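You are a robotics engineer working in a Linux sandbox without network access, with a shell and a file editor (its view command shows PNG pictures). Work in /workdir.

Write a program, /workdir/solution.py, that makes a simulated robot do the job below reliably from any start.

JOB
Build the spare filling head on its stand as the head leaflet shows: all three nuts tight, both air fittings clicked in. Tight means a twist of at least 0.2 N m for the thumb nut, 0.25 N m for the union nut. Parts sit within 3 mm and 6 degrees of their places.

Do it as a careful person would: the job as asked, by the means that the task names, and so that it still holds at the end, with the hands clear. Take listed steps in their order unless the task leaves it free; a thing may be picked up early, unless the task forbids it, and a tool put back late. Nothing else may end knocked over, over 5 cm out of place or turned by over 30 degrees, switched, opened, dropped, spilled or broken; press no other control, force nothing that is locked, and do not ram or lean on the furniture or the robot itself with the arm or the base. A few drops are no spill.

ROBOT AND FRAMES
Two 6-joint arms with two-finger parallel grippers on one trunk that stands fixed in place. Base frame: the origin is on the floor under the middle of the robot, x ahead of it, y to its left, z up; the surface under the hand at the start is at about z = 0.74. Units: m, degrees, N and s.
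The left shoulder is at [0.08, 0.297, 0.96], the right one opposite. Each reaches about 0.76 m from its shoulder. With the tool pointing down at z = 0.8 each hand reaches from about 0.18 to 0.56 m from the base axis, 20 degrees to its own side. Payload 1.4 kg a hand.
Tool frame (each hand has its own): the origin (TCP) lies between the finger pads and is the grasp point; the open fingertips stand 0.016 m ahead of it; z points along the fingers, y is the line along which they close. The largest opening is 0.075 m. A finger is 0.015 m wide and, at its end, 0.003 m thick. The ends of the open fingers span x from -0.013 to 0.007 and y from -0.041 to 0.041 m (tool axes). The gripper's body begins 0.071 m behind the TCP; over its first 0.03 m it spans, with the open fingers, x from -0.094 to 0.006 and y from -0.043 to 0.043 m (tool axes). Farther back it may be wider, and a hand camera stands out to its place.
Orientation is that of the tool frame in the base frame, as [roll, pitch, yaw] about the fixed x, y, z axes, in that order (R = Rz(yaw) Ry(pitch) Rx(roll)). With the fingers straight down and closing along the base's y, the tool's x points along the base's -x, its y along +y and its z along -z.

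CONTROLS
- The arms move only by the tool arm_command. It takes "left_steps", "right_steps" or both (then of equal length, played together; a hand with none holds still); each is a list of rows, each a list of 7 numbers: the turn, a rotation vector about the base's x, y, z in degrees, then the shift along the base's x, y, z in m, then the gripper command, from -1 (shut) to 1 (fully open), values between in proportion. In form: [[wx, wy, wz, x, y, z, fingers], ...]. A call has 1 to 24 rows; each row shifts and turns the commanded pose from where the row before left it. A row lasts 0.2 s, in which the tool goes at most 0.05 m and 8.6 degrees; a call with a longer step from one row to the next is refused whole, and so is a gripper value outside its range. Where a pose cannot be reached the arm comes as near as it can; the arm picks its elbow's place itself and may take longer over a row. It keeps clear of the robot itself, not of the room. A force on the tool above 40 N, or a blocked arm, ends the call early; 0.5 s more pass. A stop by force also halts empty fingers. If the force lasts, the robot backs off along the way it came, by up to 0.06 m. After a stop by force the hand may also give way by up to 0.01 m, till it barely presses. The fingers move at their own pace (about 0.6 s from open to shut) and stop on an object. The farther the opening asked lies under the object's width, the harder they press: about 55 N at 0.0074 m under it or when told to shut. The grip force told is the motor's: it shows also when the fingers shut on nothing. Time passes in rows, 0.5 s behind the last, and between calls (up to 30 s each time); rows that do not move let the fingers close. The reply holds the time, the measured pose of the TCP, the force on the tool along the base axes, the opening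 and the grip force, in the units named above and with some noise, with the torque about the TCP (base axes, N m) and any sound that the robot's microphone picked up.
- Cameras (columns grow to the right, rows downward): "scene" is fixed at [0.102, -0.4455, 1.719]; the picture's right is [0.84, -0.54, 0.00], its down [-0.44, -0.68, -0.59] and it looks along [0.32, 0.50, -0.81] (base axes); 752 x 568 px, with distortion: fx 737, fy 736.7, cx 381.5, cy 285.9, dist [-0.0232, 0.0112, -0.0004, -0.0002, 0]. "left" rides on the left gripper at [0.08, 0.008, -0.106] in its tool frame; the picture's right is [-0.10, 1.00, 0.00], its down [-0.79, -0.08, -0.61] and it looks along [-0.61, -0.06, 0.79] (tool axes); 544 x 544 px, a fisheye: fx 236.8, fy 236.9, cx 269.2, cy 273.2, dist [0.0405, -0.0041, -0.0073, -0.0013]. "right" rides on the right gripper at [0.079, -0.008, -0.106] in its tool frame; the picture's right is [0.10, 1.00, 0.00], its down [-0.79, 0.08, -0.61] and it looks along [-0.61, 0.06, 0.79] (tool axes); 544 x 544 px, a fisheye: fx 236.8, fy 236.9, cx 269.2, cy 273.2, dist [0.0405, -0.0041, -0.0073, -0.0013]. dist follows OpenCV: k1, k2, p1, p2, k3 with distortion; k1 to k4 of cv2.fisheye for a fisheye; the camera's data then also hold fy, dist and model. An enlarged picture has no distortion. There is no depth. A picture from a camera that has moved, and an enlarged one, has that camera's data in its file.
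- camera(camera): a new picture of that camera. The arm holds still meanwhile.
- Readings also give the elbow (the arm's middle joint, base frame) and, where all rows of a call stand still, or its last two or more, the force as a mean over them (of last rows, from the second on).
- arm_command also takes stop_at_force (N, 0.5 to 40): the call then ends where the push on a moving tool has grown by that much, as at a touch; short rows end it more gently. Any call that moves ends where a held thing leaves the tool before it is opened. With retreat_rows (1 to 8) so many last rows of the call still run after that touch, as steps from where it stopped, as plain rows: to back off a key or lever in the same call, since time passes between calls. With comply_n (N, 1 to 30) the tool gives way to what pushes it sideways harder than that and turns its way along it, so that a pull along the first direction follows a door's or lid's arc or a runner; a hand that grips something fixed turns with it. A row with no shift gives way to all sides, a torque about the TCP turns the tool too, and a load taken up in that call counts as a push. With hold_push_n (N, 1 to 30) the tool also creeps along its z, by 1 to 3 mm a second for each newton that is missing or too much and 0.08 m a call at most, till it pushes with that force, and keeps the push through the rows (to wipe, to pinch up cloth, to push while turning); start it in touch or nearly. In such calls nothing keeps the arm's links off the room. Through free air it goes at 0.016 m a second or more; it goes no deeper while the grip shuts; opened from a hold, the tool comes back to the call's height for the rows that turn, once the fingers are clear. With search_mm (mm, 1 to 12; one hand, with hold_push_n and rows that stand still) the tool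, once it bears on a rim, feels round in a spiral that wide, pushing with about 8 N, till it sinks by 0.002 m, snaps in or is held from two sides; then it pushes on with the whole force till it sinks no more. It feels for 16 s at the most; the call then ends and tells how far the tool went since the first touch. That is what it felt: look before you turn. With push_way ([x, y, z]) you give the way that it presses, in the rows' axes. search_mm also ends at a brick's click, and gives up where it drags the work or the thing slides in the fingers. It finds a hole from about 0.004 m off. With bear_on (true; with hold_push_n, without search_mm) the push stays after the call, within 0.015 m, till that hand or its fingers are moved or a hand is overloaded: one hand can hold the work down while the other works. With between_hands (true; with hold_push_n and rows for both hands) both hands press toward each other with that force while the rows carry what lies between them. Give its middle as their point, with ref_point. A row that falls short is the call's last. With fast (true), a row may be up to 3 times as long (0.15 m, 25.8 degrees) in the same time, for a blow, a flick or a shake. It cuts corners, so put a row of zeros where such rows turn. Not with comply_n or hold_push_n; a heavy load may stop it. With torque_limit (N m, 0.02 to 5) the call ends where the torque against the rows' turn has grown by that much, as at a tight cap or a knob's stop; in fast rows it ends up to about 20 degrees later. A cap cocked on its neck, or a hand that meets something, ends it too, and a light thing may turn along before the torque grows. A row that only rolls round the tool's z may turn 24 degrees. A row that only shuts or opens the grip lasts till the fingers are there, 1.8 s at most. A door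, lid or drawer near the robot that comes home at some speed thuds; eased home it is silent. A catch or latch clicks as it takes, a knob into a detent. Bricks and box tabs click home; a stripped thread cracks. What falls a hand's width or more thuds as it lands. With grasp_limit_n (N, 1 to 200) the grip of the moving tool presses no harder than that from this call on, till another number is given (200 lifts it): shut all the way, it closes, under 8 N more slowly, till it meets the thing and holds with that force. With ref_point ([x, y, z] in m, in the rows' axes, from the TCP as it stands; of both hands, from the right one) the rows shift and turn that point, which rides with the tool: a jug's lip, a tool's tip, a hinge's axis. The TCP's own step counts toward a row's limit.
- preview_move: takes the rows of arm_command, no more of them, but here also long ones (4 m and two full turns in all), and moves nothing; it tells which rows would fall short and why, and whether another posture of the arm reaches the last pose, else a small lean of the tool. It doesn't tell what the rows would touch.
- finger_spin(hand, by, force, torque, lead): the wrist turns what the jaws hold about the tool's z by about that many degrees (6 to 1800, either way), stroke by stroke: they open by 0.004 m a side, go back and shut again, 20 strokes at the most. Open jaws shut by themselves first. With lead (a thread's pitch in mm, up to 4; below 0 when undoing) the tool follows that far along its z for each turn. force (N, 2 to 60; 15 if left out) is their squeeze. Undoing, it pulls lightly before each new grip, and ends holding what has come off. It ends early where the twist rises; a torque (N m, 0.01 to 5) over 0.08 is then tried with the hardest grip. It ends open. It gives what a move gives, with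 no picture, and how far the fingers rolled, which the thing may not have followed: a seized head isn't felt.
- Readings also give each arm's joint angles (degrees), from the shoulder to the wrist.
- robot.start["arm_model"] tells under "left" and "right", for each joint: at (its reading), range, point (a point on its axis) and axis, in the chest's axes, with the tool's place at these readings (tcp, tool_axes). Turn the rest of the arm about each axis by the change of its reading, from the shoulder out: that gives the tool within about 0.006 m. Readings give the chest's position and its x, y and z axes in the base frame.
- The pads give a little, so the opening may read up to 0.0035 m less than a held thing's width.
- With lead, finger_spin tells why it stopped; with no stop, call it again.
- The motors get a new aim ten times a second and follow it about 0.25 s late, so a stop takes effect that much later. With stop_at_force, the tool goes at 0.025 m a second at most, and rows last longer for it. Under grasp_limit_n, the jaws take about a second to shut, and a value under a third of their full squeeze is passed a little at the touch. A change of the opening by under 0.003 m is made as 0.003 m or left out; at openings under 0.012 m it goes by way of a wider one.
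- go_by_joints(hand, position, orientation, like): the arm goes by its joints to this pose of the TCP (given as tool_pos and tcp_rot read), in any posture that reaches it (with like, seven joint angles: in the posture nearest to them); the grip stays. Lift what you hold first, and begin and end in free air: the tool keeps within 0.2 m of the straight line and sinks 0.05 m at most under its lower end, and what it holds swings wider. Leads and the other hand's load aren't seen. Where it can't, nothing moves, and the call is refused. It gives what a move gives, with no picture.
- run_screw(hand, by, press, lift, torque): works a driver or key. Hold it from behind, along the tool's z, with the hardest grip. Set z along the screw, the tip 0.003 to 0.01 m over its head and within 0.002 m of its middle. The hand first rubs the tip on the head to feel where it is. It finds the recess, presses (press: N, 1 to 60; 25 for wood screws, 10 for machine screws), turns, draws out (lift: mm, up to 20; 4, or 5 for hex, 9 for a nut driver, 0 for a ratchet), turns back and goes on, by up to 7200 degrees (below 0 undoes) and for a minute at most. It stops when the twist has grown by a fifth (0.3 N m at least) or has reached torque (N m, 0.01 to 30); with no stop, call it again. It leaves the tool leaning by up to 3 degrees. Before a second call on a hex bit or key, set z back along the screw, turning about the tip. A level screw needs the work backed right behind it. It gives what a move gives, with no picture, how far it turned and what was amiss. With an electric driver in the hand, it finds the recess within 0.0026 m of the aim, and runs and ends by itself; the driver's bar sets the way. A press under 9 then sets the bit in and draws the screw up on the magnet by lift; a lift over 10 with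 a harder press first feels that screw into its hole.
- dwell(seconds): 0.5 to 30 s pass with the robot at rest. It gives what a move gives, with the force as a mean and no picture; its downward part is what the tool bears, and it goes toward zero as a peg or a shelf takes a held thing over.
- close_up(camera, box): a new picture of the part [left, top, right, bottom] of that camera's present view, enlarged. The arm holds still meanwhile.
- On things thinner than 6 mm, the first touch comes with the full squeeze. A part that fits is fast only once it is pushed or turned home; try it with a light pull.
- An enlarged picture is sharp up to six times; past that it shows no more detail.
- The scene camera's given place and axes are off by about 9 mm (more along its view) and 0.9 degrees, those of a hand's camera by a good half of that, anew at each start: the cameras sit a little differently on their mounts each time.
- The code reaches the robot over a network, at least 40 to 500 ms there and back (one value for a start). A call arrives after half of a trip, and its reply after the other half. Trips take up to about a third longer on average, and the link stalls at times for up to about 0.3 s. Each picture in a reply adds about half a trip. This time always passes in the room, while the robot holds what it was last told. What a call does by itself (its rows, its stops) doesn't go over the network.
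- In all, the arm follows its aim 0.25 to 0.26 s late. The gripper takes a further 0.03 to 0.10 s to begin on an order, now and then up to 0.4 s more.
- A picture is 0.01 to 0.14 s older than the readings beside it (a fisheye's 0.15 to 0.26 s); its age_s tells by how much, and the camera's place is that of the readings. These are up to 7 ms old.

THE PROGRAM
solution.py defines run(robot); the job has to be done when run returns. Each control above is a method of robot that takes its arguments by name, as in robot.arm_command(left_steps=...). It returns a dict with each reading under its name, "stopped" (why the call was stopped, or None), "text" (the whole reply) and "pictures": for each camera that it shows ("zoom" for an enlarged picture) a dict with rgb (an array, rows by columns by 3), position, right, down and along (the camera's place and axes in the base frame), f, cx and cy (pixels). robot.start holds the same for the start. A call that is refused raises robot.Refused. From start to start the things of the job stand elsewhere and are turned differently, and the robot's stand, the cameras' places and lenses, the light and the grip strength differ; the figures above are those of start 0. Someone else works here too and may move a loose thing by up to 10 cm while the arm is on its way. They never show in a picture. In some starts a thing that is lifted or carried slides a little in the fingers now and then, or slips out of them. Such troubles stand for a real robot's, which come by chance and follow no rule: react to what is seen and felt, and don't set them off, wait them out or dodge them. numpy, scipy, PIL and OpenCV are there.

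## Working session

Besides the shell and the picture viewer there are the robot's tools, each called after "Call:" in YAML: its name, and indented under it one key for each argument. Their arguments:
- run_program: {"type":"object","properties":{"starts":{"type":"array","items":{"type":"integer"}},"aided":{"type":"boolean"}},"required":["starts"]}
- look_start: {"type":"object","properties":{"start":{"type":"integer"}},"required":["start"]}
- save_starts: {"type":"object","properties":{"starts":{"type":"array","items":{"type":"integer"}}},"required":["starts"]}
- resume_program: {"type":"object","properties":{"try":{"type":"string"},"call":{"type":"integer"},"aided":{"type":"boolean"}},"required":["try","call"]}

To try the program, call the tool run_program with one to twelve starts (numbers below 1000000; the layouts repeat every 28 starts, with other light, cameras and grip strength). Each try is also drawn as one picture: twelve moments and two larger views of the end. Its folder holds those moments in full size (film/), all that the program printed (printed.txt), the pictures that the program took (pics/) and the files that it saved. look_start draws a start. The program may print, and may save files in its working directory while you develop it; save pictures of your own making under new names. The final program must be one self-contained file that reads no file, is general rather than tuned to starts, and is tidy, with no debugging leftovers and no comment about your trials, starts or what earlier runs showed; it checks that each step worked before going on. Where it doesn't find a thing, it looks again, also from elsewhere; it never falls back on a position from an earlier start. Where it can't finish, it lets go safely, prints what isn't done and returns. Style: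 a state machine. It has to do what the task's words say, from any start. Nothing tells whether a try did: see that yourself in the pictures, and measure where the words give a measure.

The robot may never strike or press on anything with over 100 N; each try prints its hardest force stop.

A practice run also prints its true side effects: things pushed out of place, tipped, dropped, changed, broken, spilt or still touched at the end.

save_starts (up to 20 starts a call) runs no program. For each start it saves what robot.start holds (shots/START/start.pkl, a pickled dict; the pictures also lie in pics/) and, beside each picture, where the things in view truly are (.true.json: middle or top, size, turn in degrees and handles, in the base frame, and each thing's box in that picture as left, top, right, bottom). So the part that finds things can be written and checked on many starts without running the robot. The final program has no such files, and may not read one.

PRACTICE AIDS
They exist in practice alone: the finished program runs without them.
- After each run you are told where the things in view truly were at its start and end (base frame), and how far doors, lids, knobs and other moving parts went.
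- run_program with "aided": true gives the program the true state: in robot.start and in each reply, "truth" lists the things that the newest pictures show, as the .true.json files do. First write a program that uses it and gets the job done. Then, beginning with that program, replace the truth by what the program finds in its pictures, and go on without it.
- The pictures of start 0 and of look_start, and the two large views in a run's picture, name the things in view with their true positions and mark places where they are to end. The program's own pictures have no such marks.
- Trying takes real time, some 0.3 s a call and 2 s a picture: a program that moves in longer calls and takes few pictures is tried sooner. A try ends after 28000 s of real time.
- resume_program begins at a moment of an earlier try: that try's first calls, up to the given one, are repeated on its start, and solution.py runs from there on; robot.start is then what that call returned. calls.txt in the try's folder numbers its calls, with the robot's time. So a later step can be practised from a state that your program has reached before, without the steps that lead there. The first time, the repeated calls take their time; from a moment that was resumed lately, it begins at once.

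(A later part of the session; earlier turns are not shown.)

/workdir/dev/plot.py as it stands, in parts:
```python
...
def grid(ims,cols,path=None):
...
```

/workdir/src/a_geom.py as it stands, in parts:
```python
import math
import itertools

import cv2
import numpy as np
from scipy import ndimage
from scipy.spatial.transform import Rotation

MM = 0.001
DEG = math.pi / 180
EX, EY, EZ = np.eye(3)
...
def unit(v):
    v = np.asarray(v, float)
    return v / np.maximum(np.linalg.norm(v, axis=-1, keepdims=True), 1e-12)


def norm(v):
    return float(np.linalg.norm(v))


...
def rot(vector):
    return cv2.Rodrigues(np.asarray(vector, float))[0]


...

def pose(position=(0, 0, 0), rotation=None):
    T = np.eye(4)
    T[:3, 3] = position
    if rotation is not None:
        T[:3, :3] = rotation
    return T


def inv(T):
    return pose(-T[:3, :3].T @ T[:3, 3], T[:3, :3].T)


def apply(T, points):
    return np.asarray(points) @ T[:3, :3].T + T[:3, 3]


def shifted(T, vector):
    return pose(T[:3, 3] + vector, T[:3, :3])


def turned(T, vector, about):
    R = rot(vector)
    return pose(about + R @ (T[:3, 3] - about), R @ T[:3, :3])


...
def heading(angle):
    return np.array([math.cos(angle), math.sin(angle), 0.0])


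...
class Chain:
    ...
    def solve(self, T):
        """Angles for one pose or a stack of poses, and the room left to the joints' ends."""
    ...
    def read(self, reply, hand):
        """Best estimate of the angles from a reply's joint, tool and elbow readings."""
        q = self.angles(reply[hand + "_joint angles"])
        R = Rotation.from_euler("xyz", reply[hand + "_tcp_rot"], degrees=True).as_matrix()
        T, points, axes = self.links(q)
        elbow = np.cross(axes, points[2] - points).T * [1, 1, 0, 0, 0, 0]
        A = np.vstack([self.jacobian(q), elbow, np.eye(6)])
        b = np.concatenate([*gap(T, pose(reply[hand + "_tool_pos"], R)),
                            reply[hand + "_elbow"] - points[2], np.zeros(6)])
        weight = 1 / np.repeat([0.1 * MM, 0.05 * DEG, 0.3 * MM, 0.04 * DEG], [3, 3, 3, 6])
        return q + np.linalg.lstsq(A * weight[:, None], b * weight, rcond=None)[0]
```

View /workdir/dev/p.png

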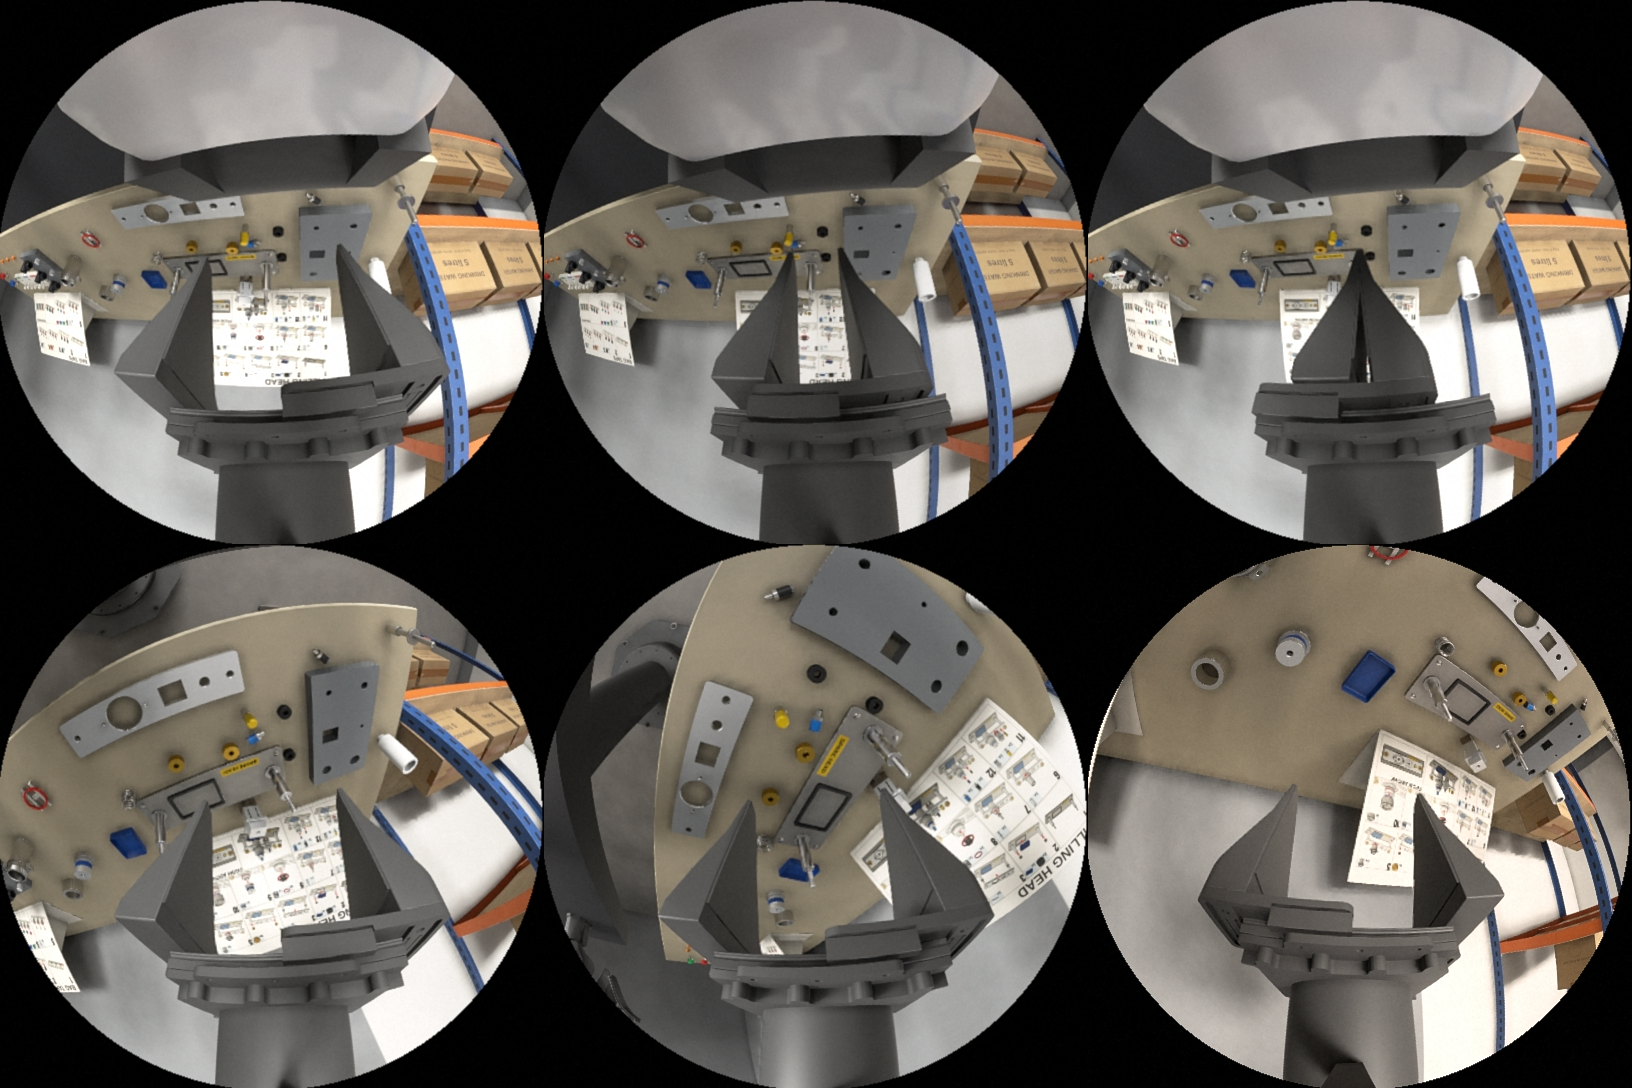

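```bash
cd /workdir
cat > src/b_shapes.py <<'EOF'


# --------------------------------------------------------------------------
# Solids: their edges, where rays meet them, and how far points are from them
# --------------------------------------------------------------------------

def line_samples(a, b, step):
    count = max(1, round(norm(b - a) / step))
    share = (np.arange(count)[:, None] + 0.5) / count
    return np.hstack([a + share * (b - a), np.tile(unit(b - a), (count, 1))])


def circle_samples(centre, radius, step):
    angle = np.linspace(0, 2 * math.pi, max(8, round(2 * math.pi * radius / step)), endpoint=False)
    c, s, zero = np.cos(angle), np.sin(angle), 0 * angle
    return np.hstack([centre + radius * np.stack([c, s, zero], 1), np.stack([-s, c, zero], 1)])


def rectangle(length, width, corner=0.0, at=(0, 0)):
    points = []
    for k, (sx, sy) in enumerate([(1, 1), (-1, 1), (-1, -1), (1, -1)]):
        for angle in (k + np.linspace(0, 1, 3 if corner else 1)) * math.pi / 2:
            points.append([at[0] + sx * (length / 2 - corner) + corner * math.cos(angle),
                           at[1] + sy * (width / 2 - corner) + corner * math.sin(angle)])
    return np.array(points)


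def outside_by(outline, xy):
    """How far points lie outside a convex, anticlockwise outline."""
    along = unit(np.roll(outline, -1, 0) - outline)
    outward = np.stack([along[:, 1], -along[:, 0]], 1)
    return (xy @ outward.T - (outline * outward).sum(1)).max(-1)


class Lathe:
    """A turned solid. Rows are (radius, height[, paint from here on]) in mm, up the outside."""

    def __init__(self, rows, at=(0, 0)):
        self.at = np.array([*at, 0]) * MM
        self.profile = np.array([row[:2] for row in rows], float) * MM
        self.paints = list(itertools.accumulate(rows, lambda paint, row: (row + (paint,))[2], initial=None))[1:]
        radius = self.profile[:, 0].max()
        self.low = self.at + [-radius, -radius, self.profile[:, 1].min()]
        self.high = self.at + [radius, radius, self.profile[:, 1].max()]

    def faces(self):
        return zip(self.profile, np.roll(self.profile, -1, 0), self.paints)

    def creases(self, step):
        return [circle_samples(self.at + EZ * z, r, step) for r, z in self.profile if r > 0]

    def outlines(self, eye, step):
        eye = eye - self.at
        found = []
        for (r0, z0), (r1, z1), _ in self.faces():
            if z1 - z0 > step / 2:
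                cosine = (r0 + (r1 - r0) / (z1 - z0) * (eye[2] - z0)) / (norm(eye[:2]) + 1e-9)
                for side in (-1, 1) if abs(cosine) < 1 else ():
                    way = heading(math.atan2(eye[1], eye[0]) + side * math.acos(cosine))
                    found.append(line_samples(self.at + way * r0 + EZ * z0, self.at + way * r1 + EZ * z1, step))
        return found

    def hits(self, eye, rays):
        ox, oy, oz = eye - self.at
        dx, dy, dz = rays.T
        flat, toward, off = dx * dx + dy * dy, ox * dx + oy * dy, ox * ox + oy * oy
        for (r0, z0), (r1, z1), paint in self.faces():
            if z0 == z1:
                t = (z0 - oz) / dz
                square = off + t * (2 * toward + t * flat)
                yield t, (square - r0 * r0) * (square - r1 * r1) <= 0, paint
            elif r0 + r1 > 0:
                slope = (r1 - r0) / (z1 - z0)
                r = r0 + slope * (oz - z0)
                a, b = flat - (slope * dz) ** 2 + 1e-12, toward - r * slope * dz
                square = b * b - a * (off - r * r)
                t = (-b - np.sign(z1 - z0) * np.sqrt(np.abs(square))) / a
                z = oz + t * dz
                yield t, (square > 0) & ((z - z0) * (z - z1) <= 0), paint

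    def distance(self, points):
        p = points - self.at
        radius, z = np.hypot(p[:, 0], p[:, 1]), p[:, 2]
        nearest = np.full(len(p), np.inf)
        for (r0, z0), (r1, z1), _ in self.faces():
            if z1 > z0:
                aside = radius - np.interp(z, [z0, z1], [r0, r1])
                nearest = np.minimum(nearest, corner_distance(aside, np.maximum(z0 - z, z - z1)))
        return nearest


class Slab:
    """An upright prism, in mm, with convex windows and round bores (x, y, radius) through it."""

    def __init__(self, outline, bottom, top, paint, windows=(), bores=()):
        self.outline, self.paint = outline * MM, paint
        self.windows = [window * MM for window in windows]
        self.bores = np.array(bores, float).reshape(-1, 3) * MM
        self.low = np.append(self.outline.min(0), bottom * MM)
        self.high = np.append(self.outline.max(0), top * MM)
        loops = [self.outline] + self.windows
        self.walls = np.vstack(loops), np.vstack([np.roll(loop, -1, 0) for loop in loops])

    def creases(self, step):
        found = []
        for z in {self.low[2], self.high[2]}:
            found += [line_samples(np.append(a, z), np.append(b, z), step) for a, b in zip(*self.walls)
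                      if norm(b - a) > step / 2]
            found += [circle_samples(np.array([x, y, z]), r, step) for x, y, r in self.bores]
        return found

    def outlines(self, eye, step):
        if self.high[2] - self.low[2] < step:
            return []
        to = self.outline - eye[:2]
        ahead = to.mean(0)
        bearing = np.arctan2(to @ [-ahead[1], ahead[0]], to @ ahead)
        corners = self.outline if len(to) == 4 else self.outline[[bearing.argmin(), bearing.argmax()]]
        return [line_samples(np.append(c, self.low[2]), np.append(c, self.high[2]), step) for c in corners]

    def hits(self, eye, rays):
        t = ((self.high[2] if eye[2] > self.low[2] else self.low[2]) - eye[2]) / rays[:, 2]
        xy = eye[:2] + t[:, None] * rays[:, :2]
        yield t, self.aside(xy) <= 0, self.paint
        a, along = self.walls[0] - eye[:2], self.walls[1] - self.walls[0]
        cross = rays[:, :1] * along[:, 1] - rays[:, 1:2] * along[:, 0] + 1e-15
        t = (a[:, 0] * along[:, 1] - a[:, 1] * along[:, 0]) / cross
        share = (a[:, 0] * rays[:, 1:2] - a[:, 1] * rays[:, :1]) / cross
        z = eye[2] + t * rays[:, 2:]
        t = np.where((t > 0) & (abs(share - 0.5) <= 0.5) & (z > self.low[2]) & (z < self.high[2]), t, np.inf).min(1)
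        yield t, np.isfinite(t), self.paint
        flat = (rays[:, :2] ** 2).sum(1) + 1e-12
        for x, y, r in self.bores:
            off = eye[:2] - (x, y)
            toward = rays[:, :2] @ off
            square = toward ** 2 - flat * (off @ off - r * r)
            t = (np.sqrt(np.abs(square)) - toward) / flat
            z = eye[2] + t * rays[:, 2]
            yield t, (square > 0) & (z > self.low[2]) & (z < self.high[2]), self.paint

    def aside(self, xy):
        far = outside_by(self.outline, xy)
        for window in self.windows:
            far = np.maximum(far, -outside_by(window, xy))
        for x, y, r in self.bores:
            far = np.maximum(far, r - np.hypot(xy[:, 0] - x, xy[:, 1] - y))
        return far

    def distance(self, points):
        z = points[:, 2]
        return corner_distance(self.aside(points[:, :2]), np.maximum(self.low[2] - z, z - self.high[2]))


class Hull:
    """The convex hull of some points, in mm. It hides and obstructs but offers no edges."""

    def __init__(self, points, paint):
        self.points, self.paint = np.array(points, float) * MM, paint
        self.planes = np.unique(ConvexHull(self.points).equations.round(7), axis=0)
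        self.low, self.high = self.points.min(0), self.points.max(0)

    def creases(self, step):
        return []

    def outlines(self, eye, step):
        return []

    def hits(self, eye, rays):
        rate = rays @ self.planes[:, :3].T + 1e-15
        t = -(self.planes[:, :3] @ eye + self.planes[:, 3]) / rate
        enter = np.where(rate < 0, t, -np.inf).max(1)
        yield enter, enter < np.where(rate > 0, t, np.inf).min(1), self.paint

    def distance(self, points):
        return (points @ self.planes[:, :3].T + self.planes[:, 3]).max(1)


def corner_distance(a, b):
    return np.hypot(np.maximum(a, 0), np.maximum(b, 0)) + np.minimum(np.maximum(a, b), 0)


class Shape:
    """A union of solids."""

    def __init__(self, *solids):
        self.solids = solids
        self.low = np.min([solid.low for solid in solids], 0)
        self.high = np.max([solid.high for solid in solids], 0)
        self.middle, self.radius = (self.low + self.high) / 2, norm(self.high - self.low) / 2
        self.corners = np.array(list(itertools.product(*zip(self.low, self.high))))

    @functools.lru_cache(maxsize=200)
    def creases(self, step):
        return np.vstack([np.zeros((0, 6))] + [row for solid in self.solids for row in solid.creases(step)])

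    def edges(self, eye, step):
        """Rows of a point and a direction along the creases and the outline seen from eye."""
        return np.vstack([self.creases(step)] + [row for solid in self.solids for row in solid.outlines(eye, step)])

    def cast(self, eye, rays):
        """For unit rays from eye: the distance to the surface, and its paint."""
        depth, paints = np.full(len(rays), np.inf), np.zeros(len(rays), int)
        for solid in self.solids:
            to = (solid.low + solid.high) / 2 - eye
            near = np.flatnonzero(to @ to - np.maximum(rays @ to, 0) ** 2 <= norm(solid.high - solid.low) ** 2 / 4)
            if len(near):
                for t, met, paint in solid.hits(eye, rays[near] + 1e-12):
                    met = met & (t > 0) & (t < depth[near])
                    depth[near[met]], paints[near[met]] = t[met], paint
        return depth, paints

    def distance(self, points):
        return np.min([solid.distance(points) for solid in self.solids], 0)


class Body:
    """A shape at a pose."""

    def __init__(self, shape, T):
        self.shape, self.T = shape, T

    @property
    def middle(self):
        return apply(self.T, self.shape.middle)

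    def cast(self, eye, rays):
        return self.shape.cast(apply(inv(self.T), eye), rays @ self.T[:3, :3])

    def distance(self, points, within):
        """Distance of points from the body; only exact up to within."""
        local = apply(inv(self.T), points)
        far = np.maximum(self.shape.low - local, local - self.shape.high).max(1)
        near = far < within
        if near.any():
            far[near] = self.shape.distance(local[near])
        return far


def cast(bodies, eye, rays):
    """For unit rays from eye: distance, paint and index of the first body met."""
    depth, paints, which = np.full(len(rays), np.inf), np.zeros(len(rays), int), np.full(len(rays), -1)
    for index, body in enumerate(bodies):
        to = body.middle - eye
        near = np.flatnonzero(to @ to - np.maximum(rays @ to, 0) ** 2 <= body.shape.radius ** 2)
        if len(near):
            t, paint = body.cast(eye, rays[near])
            first = t < depth[near]
            depth[near[first]], paints[near[first]], which[near[first]] = t[first], paint[first], index
    return depth, paints, which


def in_sight(points, eye, bodies):
    distance = np.linalg.norm(points - eye, axis=1)
    return cast(bodies, eye, (points - eye) / distance[:, None])[0] > distance - 0.3 * MM
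EOF
python3 - <<'EOF'
import re
p='/workdir/src/a_geom.py'; s=open(p).read()
s=s.replace("import math\nimport itertools\n","import functools\nimport itertools\nimport math\n").replace("from scipy import ndimage\n","from scipy import ndimage\nfrom scipy.spatial import ConvexHull\n")
open(p,'w').write(s)
EOF
cat > src/d_view.py <<'EOF'


# --------------------------------------------------------------------------
# Pictures, and the fitting of edges to them
# --------------------------------------------------------------------------

class Lens:
    """Maps between camera axes (right, down, along) and pixels."""

    def __init__(self, picture):
        self.focus = np.array([picture["f"], picture.get("fy", picture["f"])])
        self.centre = np.array([picture["cx"], picture["cy"]])
        self.size = np.array(picture["rgb"].shape[1::-1])
        self.fisheye = picture.get("model") == "fisheye"
        self.dist = np.array(picture.get("dist", np.zeros(5)))

    def bend(self, flat):
        square = (flat ** 2).sum(-1, keepdims=True) + 1e-18
        k = self.dist
        if self.fisheye:
            angle = np.arctan(np.sqrt(square))
            return flat * angle * np.polyval([*k[::-1], 1], angle ** 2) / np.sqrt(square)
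        skew = 2 * flat * (flat @ k[[3, 2]])[..., None] + square * k[[3, 2]]
        return flat * np.polyval([k[4], k[1], k[0], 1], square) + skew

    def pixels(self, points):
        return self.bend(points[..., :2] / np.maximum(points[..., 2:], 1e-4)) * self.focus + self.centre

    def rays(self, pixels):
        bent = (np.asarray(pixels, float) - self.centre) / self.focus
        if self.fisheye:
            angles = np.linspace(0, 1.3, 200)
            radius = np.linalg.norm(bent, axis=-1, keepdims=True) + 1e-12
            radii = angles * np.polyval([*self.dist[::-1], 1], angles ** 2)
            flat = bent / radius * np.tan(np.interp(radius, radii, angles))
        else:
            flat = bent
            for _ in range(4 if self.dist.any() else 0):
                flat = flat + bent - self.bend(flat)
        return unit(np.concatenate([flat, np.ones_like(flat[..., :1])], -1))

    def covers(self, pixels, margin=2):
        inside = ((pixels >= margin) & (pixels <= self.size - 1 - margin)).all(-1)
        if self.fisheye:
            inside &= np.linalg.norm(pixels - self.size / 2, axis=-1) < self.size[0] / 2 - margin - 6
        return inside


class View:
    """A picture with the best estimate T of its camera's pose."""
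    TONE = np.log(np.arange(256, dtype=np.float32) + 25)

    def __init__(self, picture):
        self.rgb, self.lens = picture["rgb"], Lens(picture)
        axes = np.array([picture["right"], picture["down"], picture["along"]]).T
        self.told = pose(picture["position"], Rotation.from_matrix(axes).as_matrix())
        self.T = self.told
        self.screens = []

    @property
    def eye(self):
        return self.T[:3, 3]

    def pixels(self, points):
        return self.lens.pixels((points - self.eye) @ self.T[:3, :3])

    def rays(self, pixels):
        return self.lens.rays(pixels) @ self.T[:3, :3].T

    def on_level(self, pixels, z):
        rays = self.rays(pixels)
        return self.eye + rays * (z - self.eye[2]) / np.minimum(rays[..., 2:], -1e-3)

    def pixel_size(self, point):
        return norm(point - self.eye) / self.lens.focus[0]

    @functools.cached_property
    def tone(self):
        return cv2.GaussianBlur(self.TONE[self.rgb], (0, 0), 0.7)

    def edges(self, body, others=(), spacing=4):
        """The visible edge samples of a body, in its own axes."""
        step = 2 ** (round(2 * math.log2(spacing * self.pixel_size(body.middle))) / 2)
        samples = body.shape.edges(apply(inv(body.T), self.eye), step)
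        samples = samples[self.lens.covers(self.pixels(apply(body.T, samples[:, :3])))]
        screens = [body] + [b for b in [*others, *self.screens] if b is not body]
        return samples[in_sight(apply(body.T, samples[:, :3]), self.eye, screens)]

    def draw(self, T, samples):
        """Points, pixels and pixel normals of edge samples of a body at pose T."""
        points = apply(T, samples[:, :3])
        pixels = self.pixels(points)
        along = unit(self.pixels(points + 1e-5 * samples[:, 3:] @ T[:3, :3].T) - pixels)
        return points, pixels, along[:, ::-1] * [1, -1]

    def contrast(self, pixels, normals, reach):
        """Strength of the edges met along each normal, at offsets of -reach to reach pixels."""
        offsets = np.arange(-reach - 1, reach + 2)[None, :, None]
        line = pixels[:, None] + offsets * normals[:, None]
        aside = 1.3 * normals[:, None, ::-1] * [1, -1]
        left, right = sample(self.tone, line + aside), sample(self.tone, line - aside)
        mean = (left + right + sample(self.tone, line)) / 3
        across = np.linalg.norm(mean[:, 2:] - mean[:, :-2], axis=-1) / 2
        return np.maximum(across - np.linalg.norm(left - right, axis=-1)[:, 1:-1] / 4, 0)

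    def nearest_edges(self, pixels, normals, reach):
        """Offset along each normal to the likeliest edge, and a weight from 0 to 1."""
        span = math.ceil(reach) + 1
        strength = self.contrast(pixels, normals, span)
        before, here, after = strength[:, :-2], strength[:, 1:-1], strength[:, 2:]
        offsets = np.arange(1 - span, span) + 0.5 * (after - before) / np.maximum(2 * here - before - after, 1e-6)
        merit = here / (here + 0.05) * np.exp(-np.minimum(offsets / reach, 9) ** 2)
        merit *= (here >= before) & (here > after) & (here > 0.012)
        best = np.arange(len(pixels)), merit.argmax(1)
        found = (merit[best] > 0) & self.lens.covers(pixels)
        return offsets[best] * found, here[best] ** 2 / (here[best] ** 2 + 0.03 ** 2) * found

    def grain(self, shrink):
        """Edge direction at each pixel of the shrunk picture, as a doubled angle."""
        tone = cv2.resize(self.tone, None, fx=1 / shrink, fy=1 / shrink, interpolation=cv2.INTER_AREA)
        gx, gy = (cv2.Scharr(tone, cv2.CV_32F, *order, scale=1 / 32) for order in ((1, 0), (0, 1)))
        xx, yy, xy = (cv2.transform(a * b, np.ones((1, 3))) for a, b in ((gx, gx), (gy, gy), (gx, gy)))
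        energy = xx + yy
        scale = 0.7 * energy + 0.3 * cv2.dilate(energy, np.ones((3, 3))) + 0.03 ** 2
        return np.dstack([(xx - yy) / scale, 2 * xy / scale])


def sample(image, pixels):
    """Interpolated values at an array of rows of pixels."""
    return cv2.remap(image, pixels.astype(np.float32), None, cv2.INTER_LINEAR, borderMode=cv2.BORDER_REPLICATE)


def doubled(normals):
    x, y = normals[..., 0], normals[..., 1]
    return np.stack([x * x - y * y, 2 * x * y], -1)


def slide(image, pixels, values, reach):
    """Sum of values times the image under them, for every shift of the pixels up to reach."""
    spots = np.rint(pixels).astype(int)
    low, high = spots.min(0), spots.max(0)
    stencil = np.zeros((*(high - low + 1)[::-1], values.shape[1]), np.float32)
    np.add.at(stencil, tuple((spots - low).T[::-1]), values)
    move = np.float32([[1, 0, reach - low[0]], [0, 1, reach - low[1]]])
    area = cv2.warpAffine(image, move, tuple(map(int, high - low + 1 + 2 * reach)), flags=cv2.INTER_NEAREST)
    return cv2.matchTemplate(area, stencil, cv2.TM_CCORR)


def pixel_rates(view, points, normals, about):
    """Change of the pixels along their normals with a shift of the points and a turn about a point."""
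    here = view.pixels(points)
    rate = np.stack([((view.pixels(points + 1e-5 * axis) - here) * normals).sum(1) for axis in np.eye(3)], 1) / 1e-5
    return np.hstack([rate, np.cross(points - about, rate)])


def moved(T, twist, about):
    return shifted(turned(T, twist[3:], about), twist[:3])
EOF
cat > src/c_models.py <<'EOF'


# --------------------------------------------------------------------------
# The things of the job (sizes in mm; each frame has its origin at the foot, z up)
# --------------------------------------------------------------------------

TABLE_Z = 0.740
NOTHING, BEIGE, GREY, STEEL, LIGHT, WHITE, BLACK, NAVY, BLUE, RED, OCHRE, YELLOW, BROWN, DARK = range(14)


def rod(radius, bottom, top, paint, at=(0, 0)):
    return Lathe([(0, bottom, paint), (radius, bottom), (radius, top), (0, top)], at)
EOF
cat > dev/lib.py <<'EOF'
import sys,pickle,glob,json,time,os
sys.path[:0]=['/workdir/dev']
for _f in sorted(glob.glob('/workdir/src/*.py')): exec(compile(open(_f).read(),_f,'exec'))
from plot import panel,grid
np.set_printoptions(precision=2,suppress=True,linewidth=220)
def start(s): return pickle.load(open(f'/workdir/shots/{s}/start.pkl','rb'))
def truth(s):
    seen={}
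    for c in ('scene','left','right'):
        for t in json.load(open(f'/workdir/shots/{s%28}/pics/000_{c}.true.json'))['things']: seen[(t['name'],tuple(t['centre']))]=t
    return list(seen.values())
def overlay(view,bodies,scale=1,crop=None,others=None,spacing=4,size=None):
    im=view.rgb; o=np.zeros(2)
    if crop is not None:
        px=view.pixels(apply(crop.T,crop.shape.corners)); c=(px.min(0)+px.max(0))/2; r=int((px.max(0)-px.min(0)).max()/2*1.05+4)
        o=np.rint(c-r); im=cv2.warpAffine(im,np.float32([[1,0,-o[0]],[0,1,-o[1]]]),(2*r,2*r))
    if size: scale=size/im.shape[1]
    im=cv2.resize(im,None,fx=scale,fy=scale,interpolation=cv2.INTER_CUBIC)
    for k,b in enumerate(bodies):
        s=view.edges(b,bodies if others is None else others,spacing)
        if not len(s): continue
        for p in (view.draw(b.T,s)[1]-o+0.5)*scale-0.5:
            x,y=np.rint(p).astype(int)
            if 0<=x<im.shape[1] and 0<=y<im.shape[0]: im[y,x]=[(0,255,0),(255,0,255),(0,255,255),(255,60,0)][k%4]
    return im
EOF
cat > dev/t.py <<'EOF'
from lib import *
log=pickle.load(open('runs/006_start0/log.pkl','rb'))
S=[View(l[2]) for l in log if l[0]=='survey']
# top-down mosaics of the table from each start's scene camera
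ims=[]
for s in range(4):
    log=pickle.load(open(f'runs/006_start{s}/log.pkl','rb'))
    v=[View(l[2]) for l in log if l[0]=='survey'][0]
    ys,xs=np.meshgrid(np.arange(0.9,-0.9,-0.002),np.arange(1.0,0.1,-0.002))
    px=v.pixels(np.dstack([xs,ys,0*xs+0.74]))
    im=sample(v.rgb,px)*v.lens.covers(px)[...,None].astype(np.uint8)
    im[::50,::3]=255; im[::3,::50]=255
    ims.append(im)
grid(ims,2,'dev/p.png')
EOF
python3 dev/t.py
```

```text
(no output)
```

View /workdir/dev/p.png

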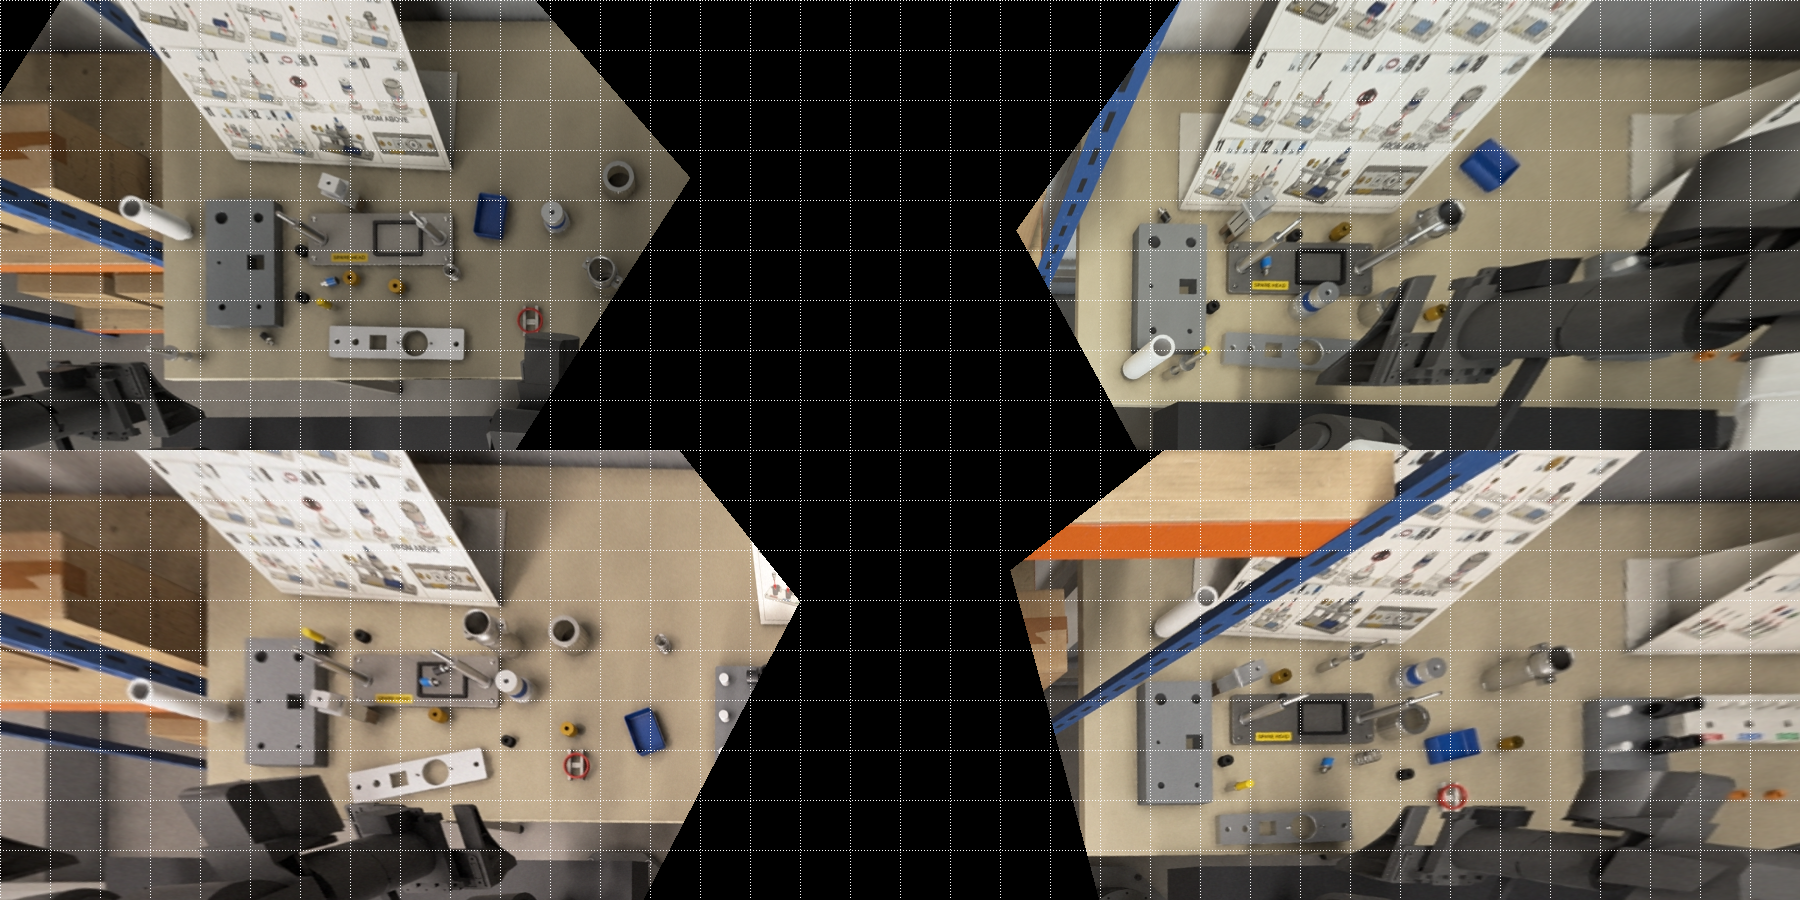

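```bash
cd /workdir; python3 - <<'EOF'
p='/workdir/src/d_view.py'; s=open(p).read()
s=s[:s.index("def pixel_rates")]
s+='''def pixel_rates(view, points, about):
    """Change of the points' pixels with a twist (a shift, and a turn about a point)."""
    here = view.pixels(points)
    rate = np.stack([view.pixels(points + 1e-5 * axis) - here for axis in np.eye(3)], 2) / 1e-5
    return np.concatenate([rate, np.cross((points - about)[:, None], rate)], 2)


def motion(twist, about):
    return shifted(turned(np.eye(4), twist[3:], about), twist[:3])


def twists(shifts=(), turns=()):
    """One twist a row, from lists of shifts and turns."""
    return np.array([[*s, 0, 0, 0] for s in shifts] + [[0, 0, 0, *t] for t in turns], float)


class Match:
    """Finds the rigid motion M of some bodies that lays their edges on those in some views."""

    def __init__(self, views, bodies, others=(), about=None, spacing=5):
        self.views, self.bodies, self.others, self.spacing = views, bodies, others, spacing
        self.about = bodies[0].middle if about is None else about
        self.twist, self.support, self.information = np.zeros(6), 0.0, np.zeros((6, 6))
        self.collect()

    @property
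    def M(self):
        return motion(self.twist, self.about)

    def collect(self):
        now = [Body(body.shape, self.M @ body.T) for body in self.bodies]
        around = now + [body for body in self.others if body not in self.bodies]
        self.samples = []
        for view in self.views:
            rows = [(view.edges(body, around, self.spacing), was.T) for body, was in zip(now, self.bodies)]
            rows = np.vstack([np.hstack([apply(T, s[:, :3]), s[:, 3:] @ T[:3, :3].T]) for s, T in rows])
            if len(rows) >= 8:
                self.samples.append((view, rows))
        self.count = sum(len(rows) for _, rows in self.samples)

    def search(self, ranges, grain=3.0):
        """Tries a grid of motions within the ranges (one twist a row) and takes the best."""
        if not self.samples:
            return self
        drawn = [(view, *view.draw(self.M, rows[::len(rows) // 400 + 1])) for view, rows in self.samples]
        rates = [pixel_rates(view, points, self.about + self.twist[:3]) @ ranges.T for view, points, _, _ in drawn]
        spans = np.array([np.sqrt((rate ** 2).sum(1).mean(0)) for rate in rates])
        counts = np.maximum(spans.max(0) / grain, 0.5)
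        counts = np.ceil(counts * min(1, (4000 / np.prod(2 * counts + 1)) ** (1 / len(counts)))).astype(int)
        grid = np.stack(np.meshgrid(*[np.linspace(-1, 1, 2 * n + 1) for n in counts]), -1).reshape(-1, len(counts))
        total = -0.03 * (grid ** 2).mean(1)
        for (view, _, pixels, normals), rate, span in zip(drawn, rates, spans):
            shrink = max(1, round((span / counts).max() / 1.7))
            field = cv2.GaussianBlur(view.grain(shrink), (0, 0), 0.7)
            tried = pixels + (grid @ rate.reshape(-1, len(counts)).T).reshape(len(grid), -1, 2)
            found = sample(field, (tried + 0.5) / shrink - 0.5).reshape(len(grid), -1)
            total = total + found @ doubled(normals).ravel() / sum(len(row[2]) for row in drawn)
        self.twist = self.twist + grid[total.argmax()] @ ranges
        self.score = total.max()
        self.collect()
        return self

    def refine(self, spread, reaches=(5, 3, 2, 1.5)):
        """Least squares from here, the motion being expected within spread (one twist a row)."""
        for reach in reaches if self.samples else ():
            rates, misses, weights = [], [], []
            for view, rows in self.samples:
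                points, pixels, normals = view.draw(self.M, rows)
                noise = math.hypot(1, 0.25 * MM / view.pixel_size(self.about))
                miss, weight = view.nearest_edges(pixels, normals, reach * math.sqrt(noise))
                rate = pixel_rates(view, points, self.about + self.twist[:3])
                rates.append(np.einsum("ni,nij->nj", normals, rate) / noise)
                misses.append(miss / noise)
                weights.append(weight)
            rates, misses, weights = np.vstack(rates), np.concatenate(misses), np.concatenate(weights)
            wanted, A = misses + rates @ self.twist, rates @ spread.T
            for scale in (reach / 2, reach / 3, reach / 4):
                trust = weights / (1 + ((wanted - rates @ self.twist) / scale) ** 2)
                normal = (A.T * trust) @ A + np.eye(len(spread))
                self.twist = np.linalg.solve(normal, (A.T * trust) @ wanted) @ spread
            self.information = (rates.T * trust) @ rates
            self.support = float(np.mean(weights * (abs(wanted - rates @ self.twist) < 0.7)))
        return self
'''
open(p,'w').write(s)
EOF
cat > dev/ba.py <<'EOF'
from lib import *
import scipy.sparse as sp, scipy.sparse.linalg as spl
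def bundle(groups, build, params, free, reaches=(4,3,2,2,1.5), cam_sigma=(0.02,0.1), sig=3.0, spacing=5, verbose=True):
    """groups: list of (key, [views sharing a pose]); build(params,key)->(bodies, occluders). params dict (mm/deg)."""
    p0=dict(params); n=len(free)
    for reach in reaches:
        N=n+6*len(groups); H=np.zeros((N,N)); g=np.zeros(N); cache={}; sup=[]
        for gi,(key,views) in enumerate(groups):
            if key not in cache:
                cache[key]=(build(params,key),[build({**params,k:params[k]+1e-4},key)[0] for k in free])
            (bodies,occ),pert=cache[key]
            for v in views:
                for bi,b in enumerate(bodies):
                    step=spacing*v.pixel_size(b.middle); step=2**(round(2*math.log2(step))/2)*1.000371
                    if not v.lens.covers(v.pixels(b.middle),-b.shape.radius/v.pixel_size(b.middle)): continue
                    S=b.shape.edges(apply(inv(b.T),v.eye),step); P=apply(b.T,S[:,:3])
                    ok=v.lens.covers(v.pixels(P))
                    if ok.sum()<5: continue
                    ok[ok]=in_sight(P[ok],v.eye,list(bodies)+list(occ)+v.screens)
                    if ok.sum()<5: continue
                    pts,px,nm=v.draw(b.T,S[ok]); noise=math.hypot(1,0.15*MM/v.pixel_size(b.middle))
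                    miss,w=v.nearest_edges(px,nm,reach*noise); miss/=noise
                    R=np.einsum('ni,nij->nj',nm,pixel_rates(v,pts,v.eye))/noise
                    w=w/(1+(miss/(reach/3))**2); sup.append((w.sum(),len(w)))
                    cols=[];idx=[]
                    for k,pb in enumerate(pert):
                        q=pb[bi]
                        if q.shape is b.shape and np.array_equal(q.T,b.T): continue
                        S2=q.shape.edges(apply(inv(q.T),v.eye),step)
                        if len(S2)!=len(S): continue
                        d=(apply(q.T,S2[ok,:3])-pts)/1e-4
                        if 1e-9<abs(d).max()<0.1: cols.append((d*R[:,:3]).sum(1)); idx.append(k)
                    A=np.column_stack(cols+[-R]); idx=np.array(idx+list(range(n+6*gi,n+6*gi+6)))
                    H[np.ix_(idx,idx)]+=(A.T*w)@A; g[idx]+=(A.T*w)@miss
        for k,name in enumerate(free):
            s=sig.get(name,3.0) if isinstance(sig,dict) else sig
            H[k,k]+=1/s**2; g[k]+=(p0[name]-params[name])/s**2
        for gi in range(len(groups)):
            for k in range(6): H[n+6*gi+k,n+6*gi+k]+=1/cam_sigma[k//3]**2
        x=np.linalg.solve(H,g)
        for k,name in enumerate(free): params[name]+=x[k]
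        for gi,(key,views) in enumerate(groups):
            M=motion(x[n+6*gi:n+6*gi+6],views[0].eye)
            for v in views: v.T=M@v.T
        sup=np.sum(sup,0)
        if verbose: print('reach',reach,'support',round(sup[0]/sup[1],3),int(sup[1]))
    sd=np.sqrt(np.diag(np.linalg.inv(H)))[:n]
    if verbose: print(' '.join(f'{k}={params[k]:.2f}({s:.2f})' for k,s in zip(free,sd)))
    return params
def toolpose(r,h): return pose(r[h+'_tool_pos'],Rotation.from_euler('xyz',r[h+'_tcp_rot'],degrees=True).as_matrix())
def rough_hand(opening):
    o=opening*500
    fs=[Hull([(x,s*(o+y),z) for x,y,z in [(11,-3,20),(11,7,20),(-16,-3,20),(-16,7,20),(12,-3,-60),(-2,28,-50),(-60,-3,-70),(-60,25,-70),(12,25,-72)]],DARK) for s in (1,-1)]
    return Shape(*fs,Hull(list(itertools.product((-96,14),(-48,48),(-66,-200))),DARK))
EOF
cat > dev/fit_stand.py <<'EOF'
from ba import *
P=dict(L=280,W=100,H=8,cr=8,pr=9,ph=82,colr=13,colh=12,sr=4,sh=121,bx=128,by=38,fx=35,fl=93,fw=67,il=83,iw=57,fh=12,lx=-60,ly=-36,ll=70,lw=16,
 kx=-260,ky=-50,kl=130,kw=240,kh=20,ax=-290,ay=35,ar=11,cx=-220,cy=35,cr2=10,dx=-290,dy=-140,dr=6,ex=-220,ey=-140,er=6,gx=-290,gy=-50,gr=4,wx=-222,wy=-50,wl=32,ww=28,ty=-270,tx=-420)
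@functools.lru_cache(None)
def mk(items):
    p=type('P',(),dict(items))
    st=Shape(Slab(rectangle(p.L,p.W,p.cr),0,p.H,GREY),Slab(rectangle(p.fl,p.fw,4,(p.fx,0)),p.H,p.fh,BLACK,[rectangle(p.il,p.iw,0,(p.fx,0))]),
      Slab(rectangle(p.ll,p.lw,0,(p.lx,p.ly)),p.H+.2,p.H+.2,YELLOW),
      *[Lathe([(0,p.H,STEEL),(p.colr,p.H),(p.colr,p.colh),(p.pr,p.colh),(p.pr,p.ph),(p.sr,p.ph),(p.sr,p.sh-2),(p.sr-1.5,p.sh),(0,p.sh)],(x,0)) for x in (-115,115)])
    bl=Shape(Slab(rectangle(p.kl,p.kw,8,(p.kx,p.ky)),0,p.kh,GREY,[rectangle(p.wl,p.ww,0,(p.wx,p.wy))],[(p.ax,p.ay,p.ar),(p.cx,p.cy,p.cr2),(p.dx,p.dy,p.dr),(p.ex,p.ey,p.er),(p.gx,p.gy,p.gr)]))
    tb=Shape(Slab(np.array([[1300,430],[p.tx,430],[p.tx,p.ty],[1300,p.ty]]),0,0,BEIGE))
    return st,bl,tb
POS={0:(0.52,0.13),1:(0.47,0.13),2:(0.52,0.03),3:(0.47,0.13)}
def build(params,key):
    T=pose([*POS[key],TABLE_Z],rot(-EZ*90*DEG))
    return [Body(s,T) for s in mk(tuple(params.items()))],[]
if __name__=='__main__':
    ims=[];groups=[]
    for s in range(4):
        log=pickle.load(open(f'runs/006_start{s}/log.pkl','rb'))
        V=[View(l[2]) for l in log if l[0]=='survey']
        B=build(P,s)[0]
        m=Match(V[:1],B[:1],spacing=3).search(twists([EX*.06,EY*.06]),1.5)
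        print(s,m.twist*1000,m.score)
        for v in V: v.T=inv(m.M)@v.T
        for b in B[:2]:
            v=min(V[1:],key=lambda v:norm(v.pixels(b.middle)-v.lens.size/2))
            if s in(0,1): ims.append(overlay(v,B,crop=b,size=800,spacing=2))
    grid(ims,2,'dev/p.png')
EOF
cd /workdir; python3 dev/fit_stand.py
```

```text
Traceback (most recent call last):
  File "/workdir/dev/fit_stand.py", line 23, in <module>
    m=Match(V[:1],B[:1],spacing=3).search(twists([EX*.06,EY*.06]),1.5)
      ~~~~~^^^^^^^^^^^^^^^^^^^^^^^
  File "/workdir/src/d_view.py", line 172, in __init__
    self.collect()
    ~~~~~~~~~~~~^^
  File "/workdir/src/d_view.py", line 183, in collect
    rows = [(view.edges(body, around, self.spacing), was.T) for body, was in zip(now, self.bodies)]
             ~~~~~~~~~~^^^^^^^^^^^^^^^^^^^^^^^^^^^^
  File "/workdir/src/d_view.py", line 87, in edges
    return samples[in_sight(apply(body.T, samples[:, :3]), self.eye, screens)]
                   ~~~~~~~~^^^^^^^^^^^^^^^^^^^^^^^^^^^^^^^^^^^^^^^^^^^^^^^^^^
  File "/workdir/src/b_shapes.py", line 254, in in_sight
    return cast(bodies, eye, (points - eye) / distance[:, None])[0] > distance - 0.3 * MM
           ~~~~^^^^^^^^^^^^^^^^^^^^^^^^^^^^^^^^^^^^^^^^^^^^^^^^^
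  File "/workdir/src/b_shapes.py", line 246, in cast
    t, paint = body.cast(eye, rays[near])
               ~~~~~~~~~^^^^^^^^^^^^^^^^^
  File "/workdir/src/b_shapes.py", line 227, in cast
    return self.shape.cast(apply(inv(self.T), eye), rays @ self.T[:3, :3])
           ~~~~~~~~~~~~~~~^^^^^^^^^^^^^^^^^^^^^^^^^^^^^^^^^^^^^^^^^^^^^^^^
  File "/workdir/src/b_shapes.py", line 209, in cast
    depth[near[met]], paints[near[met]] = t[met], paint
                      ~~~~~~^^^^^^^^^^^
ValueError: shape mismatch: value array of shape (3,) could not be broadcast to indexing result of shape (0,)
```

View /workdir/dev/p.png

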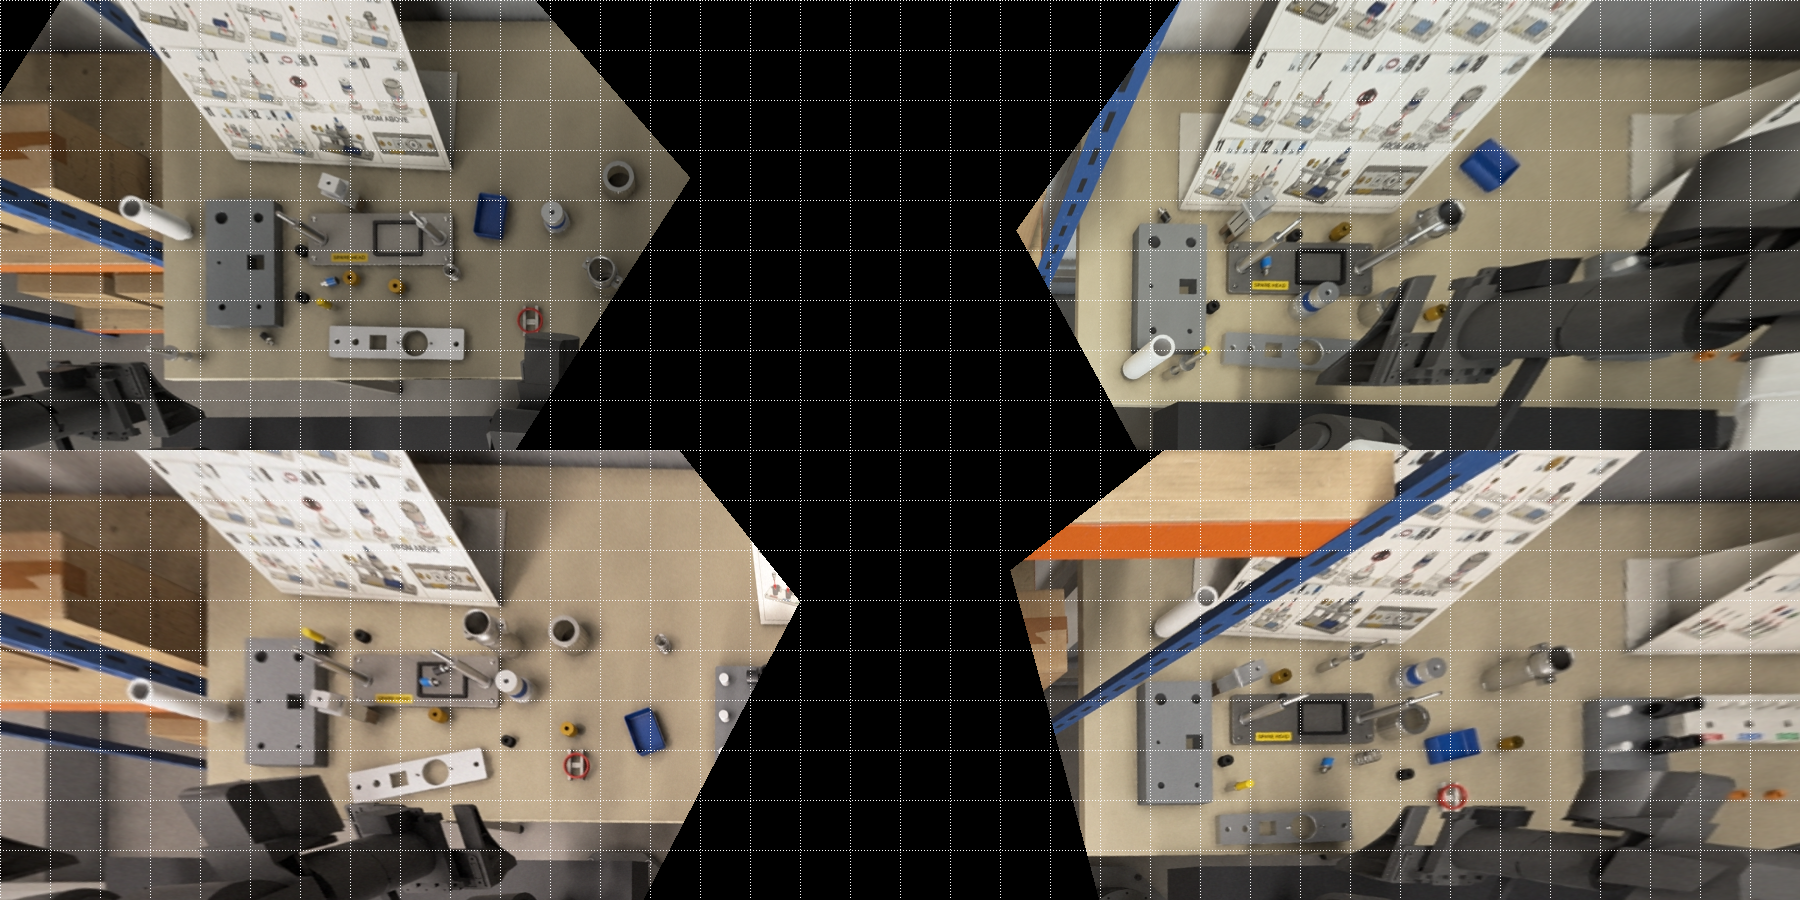

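```bash
cd /workdir; sed -i 's/initial=None/initial=0/' src/b_shapes.py; echo "if os.path.exists('/workdir/dev/p.png'): os.remove('/workdir/dev/p.png')" >> dev/lib.py; python3 dev/fit_stand.py
```

```text
0 [0.   5.22 0.   0.   0.   0.  ] 0.42792200254520374
1 [-10.43 -21.     0.     0.     0.     0.  ] 0.39663866099599626
2 [14.29 11.25  0.    0.    0.    0.  ] 0.3495330412279634
3 [ -8.18 -28.     0.     0.     0.     0.  ] 0.4784726049449484
```

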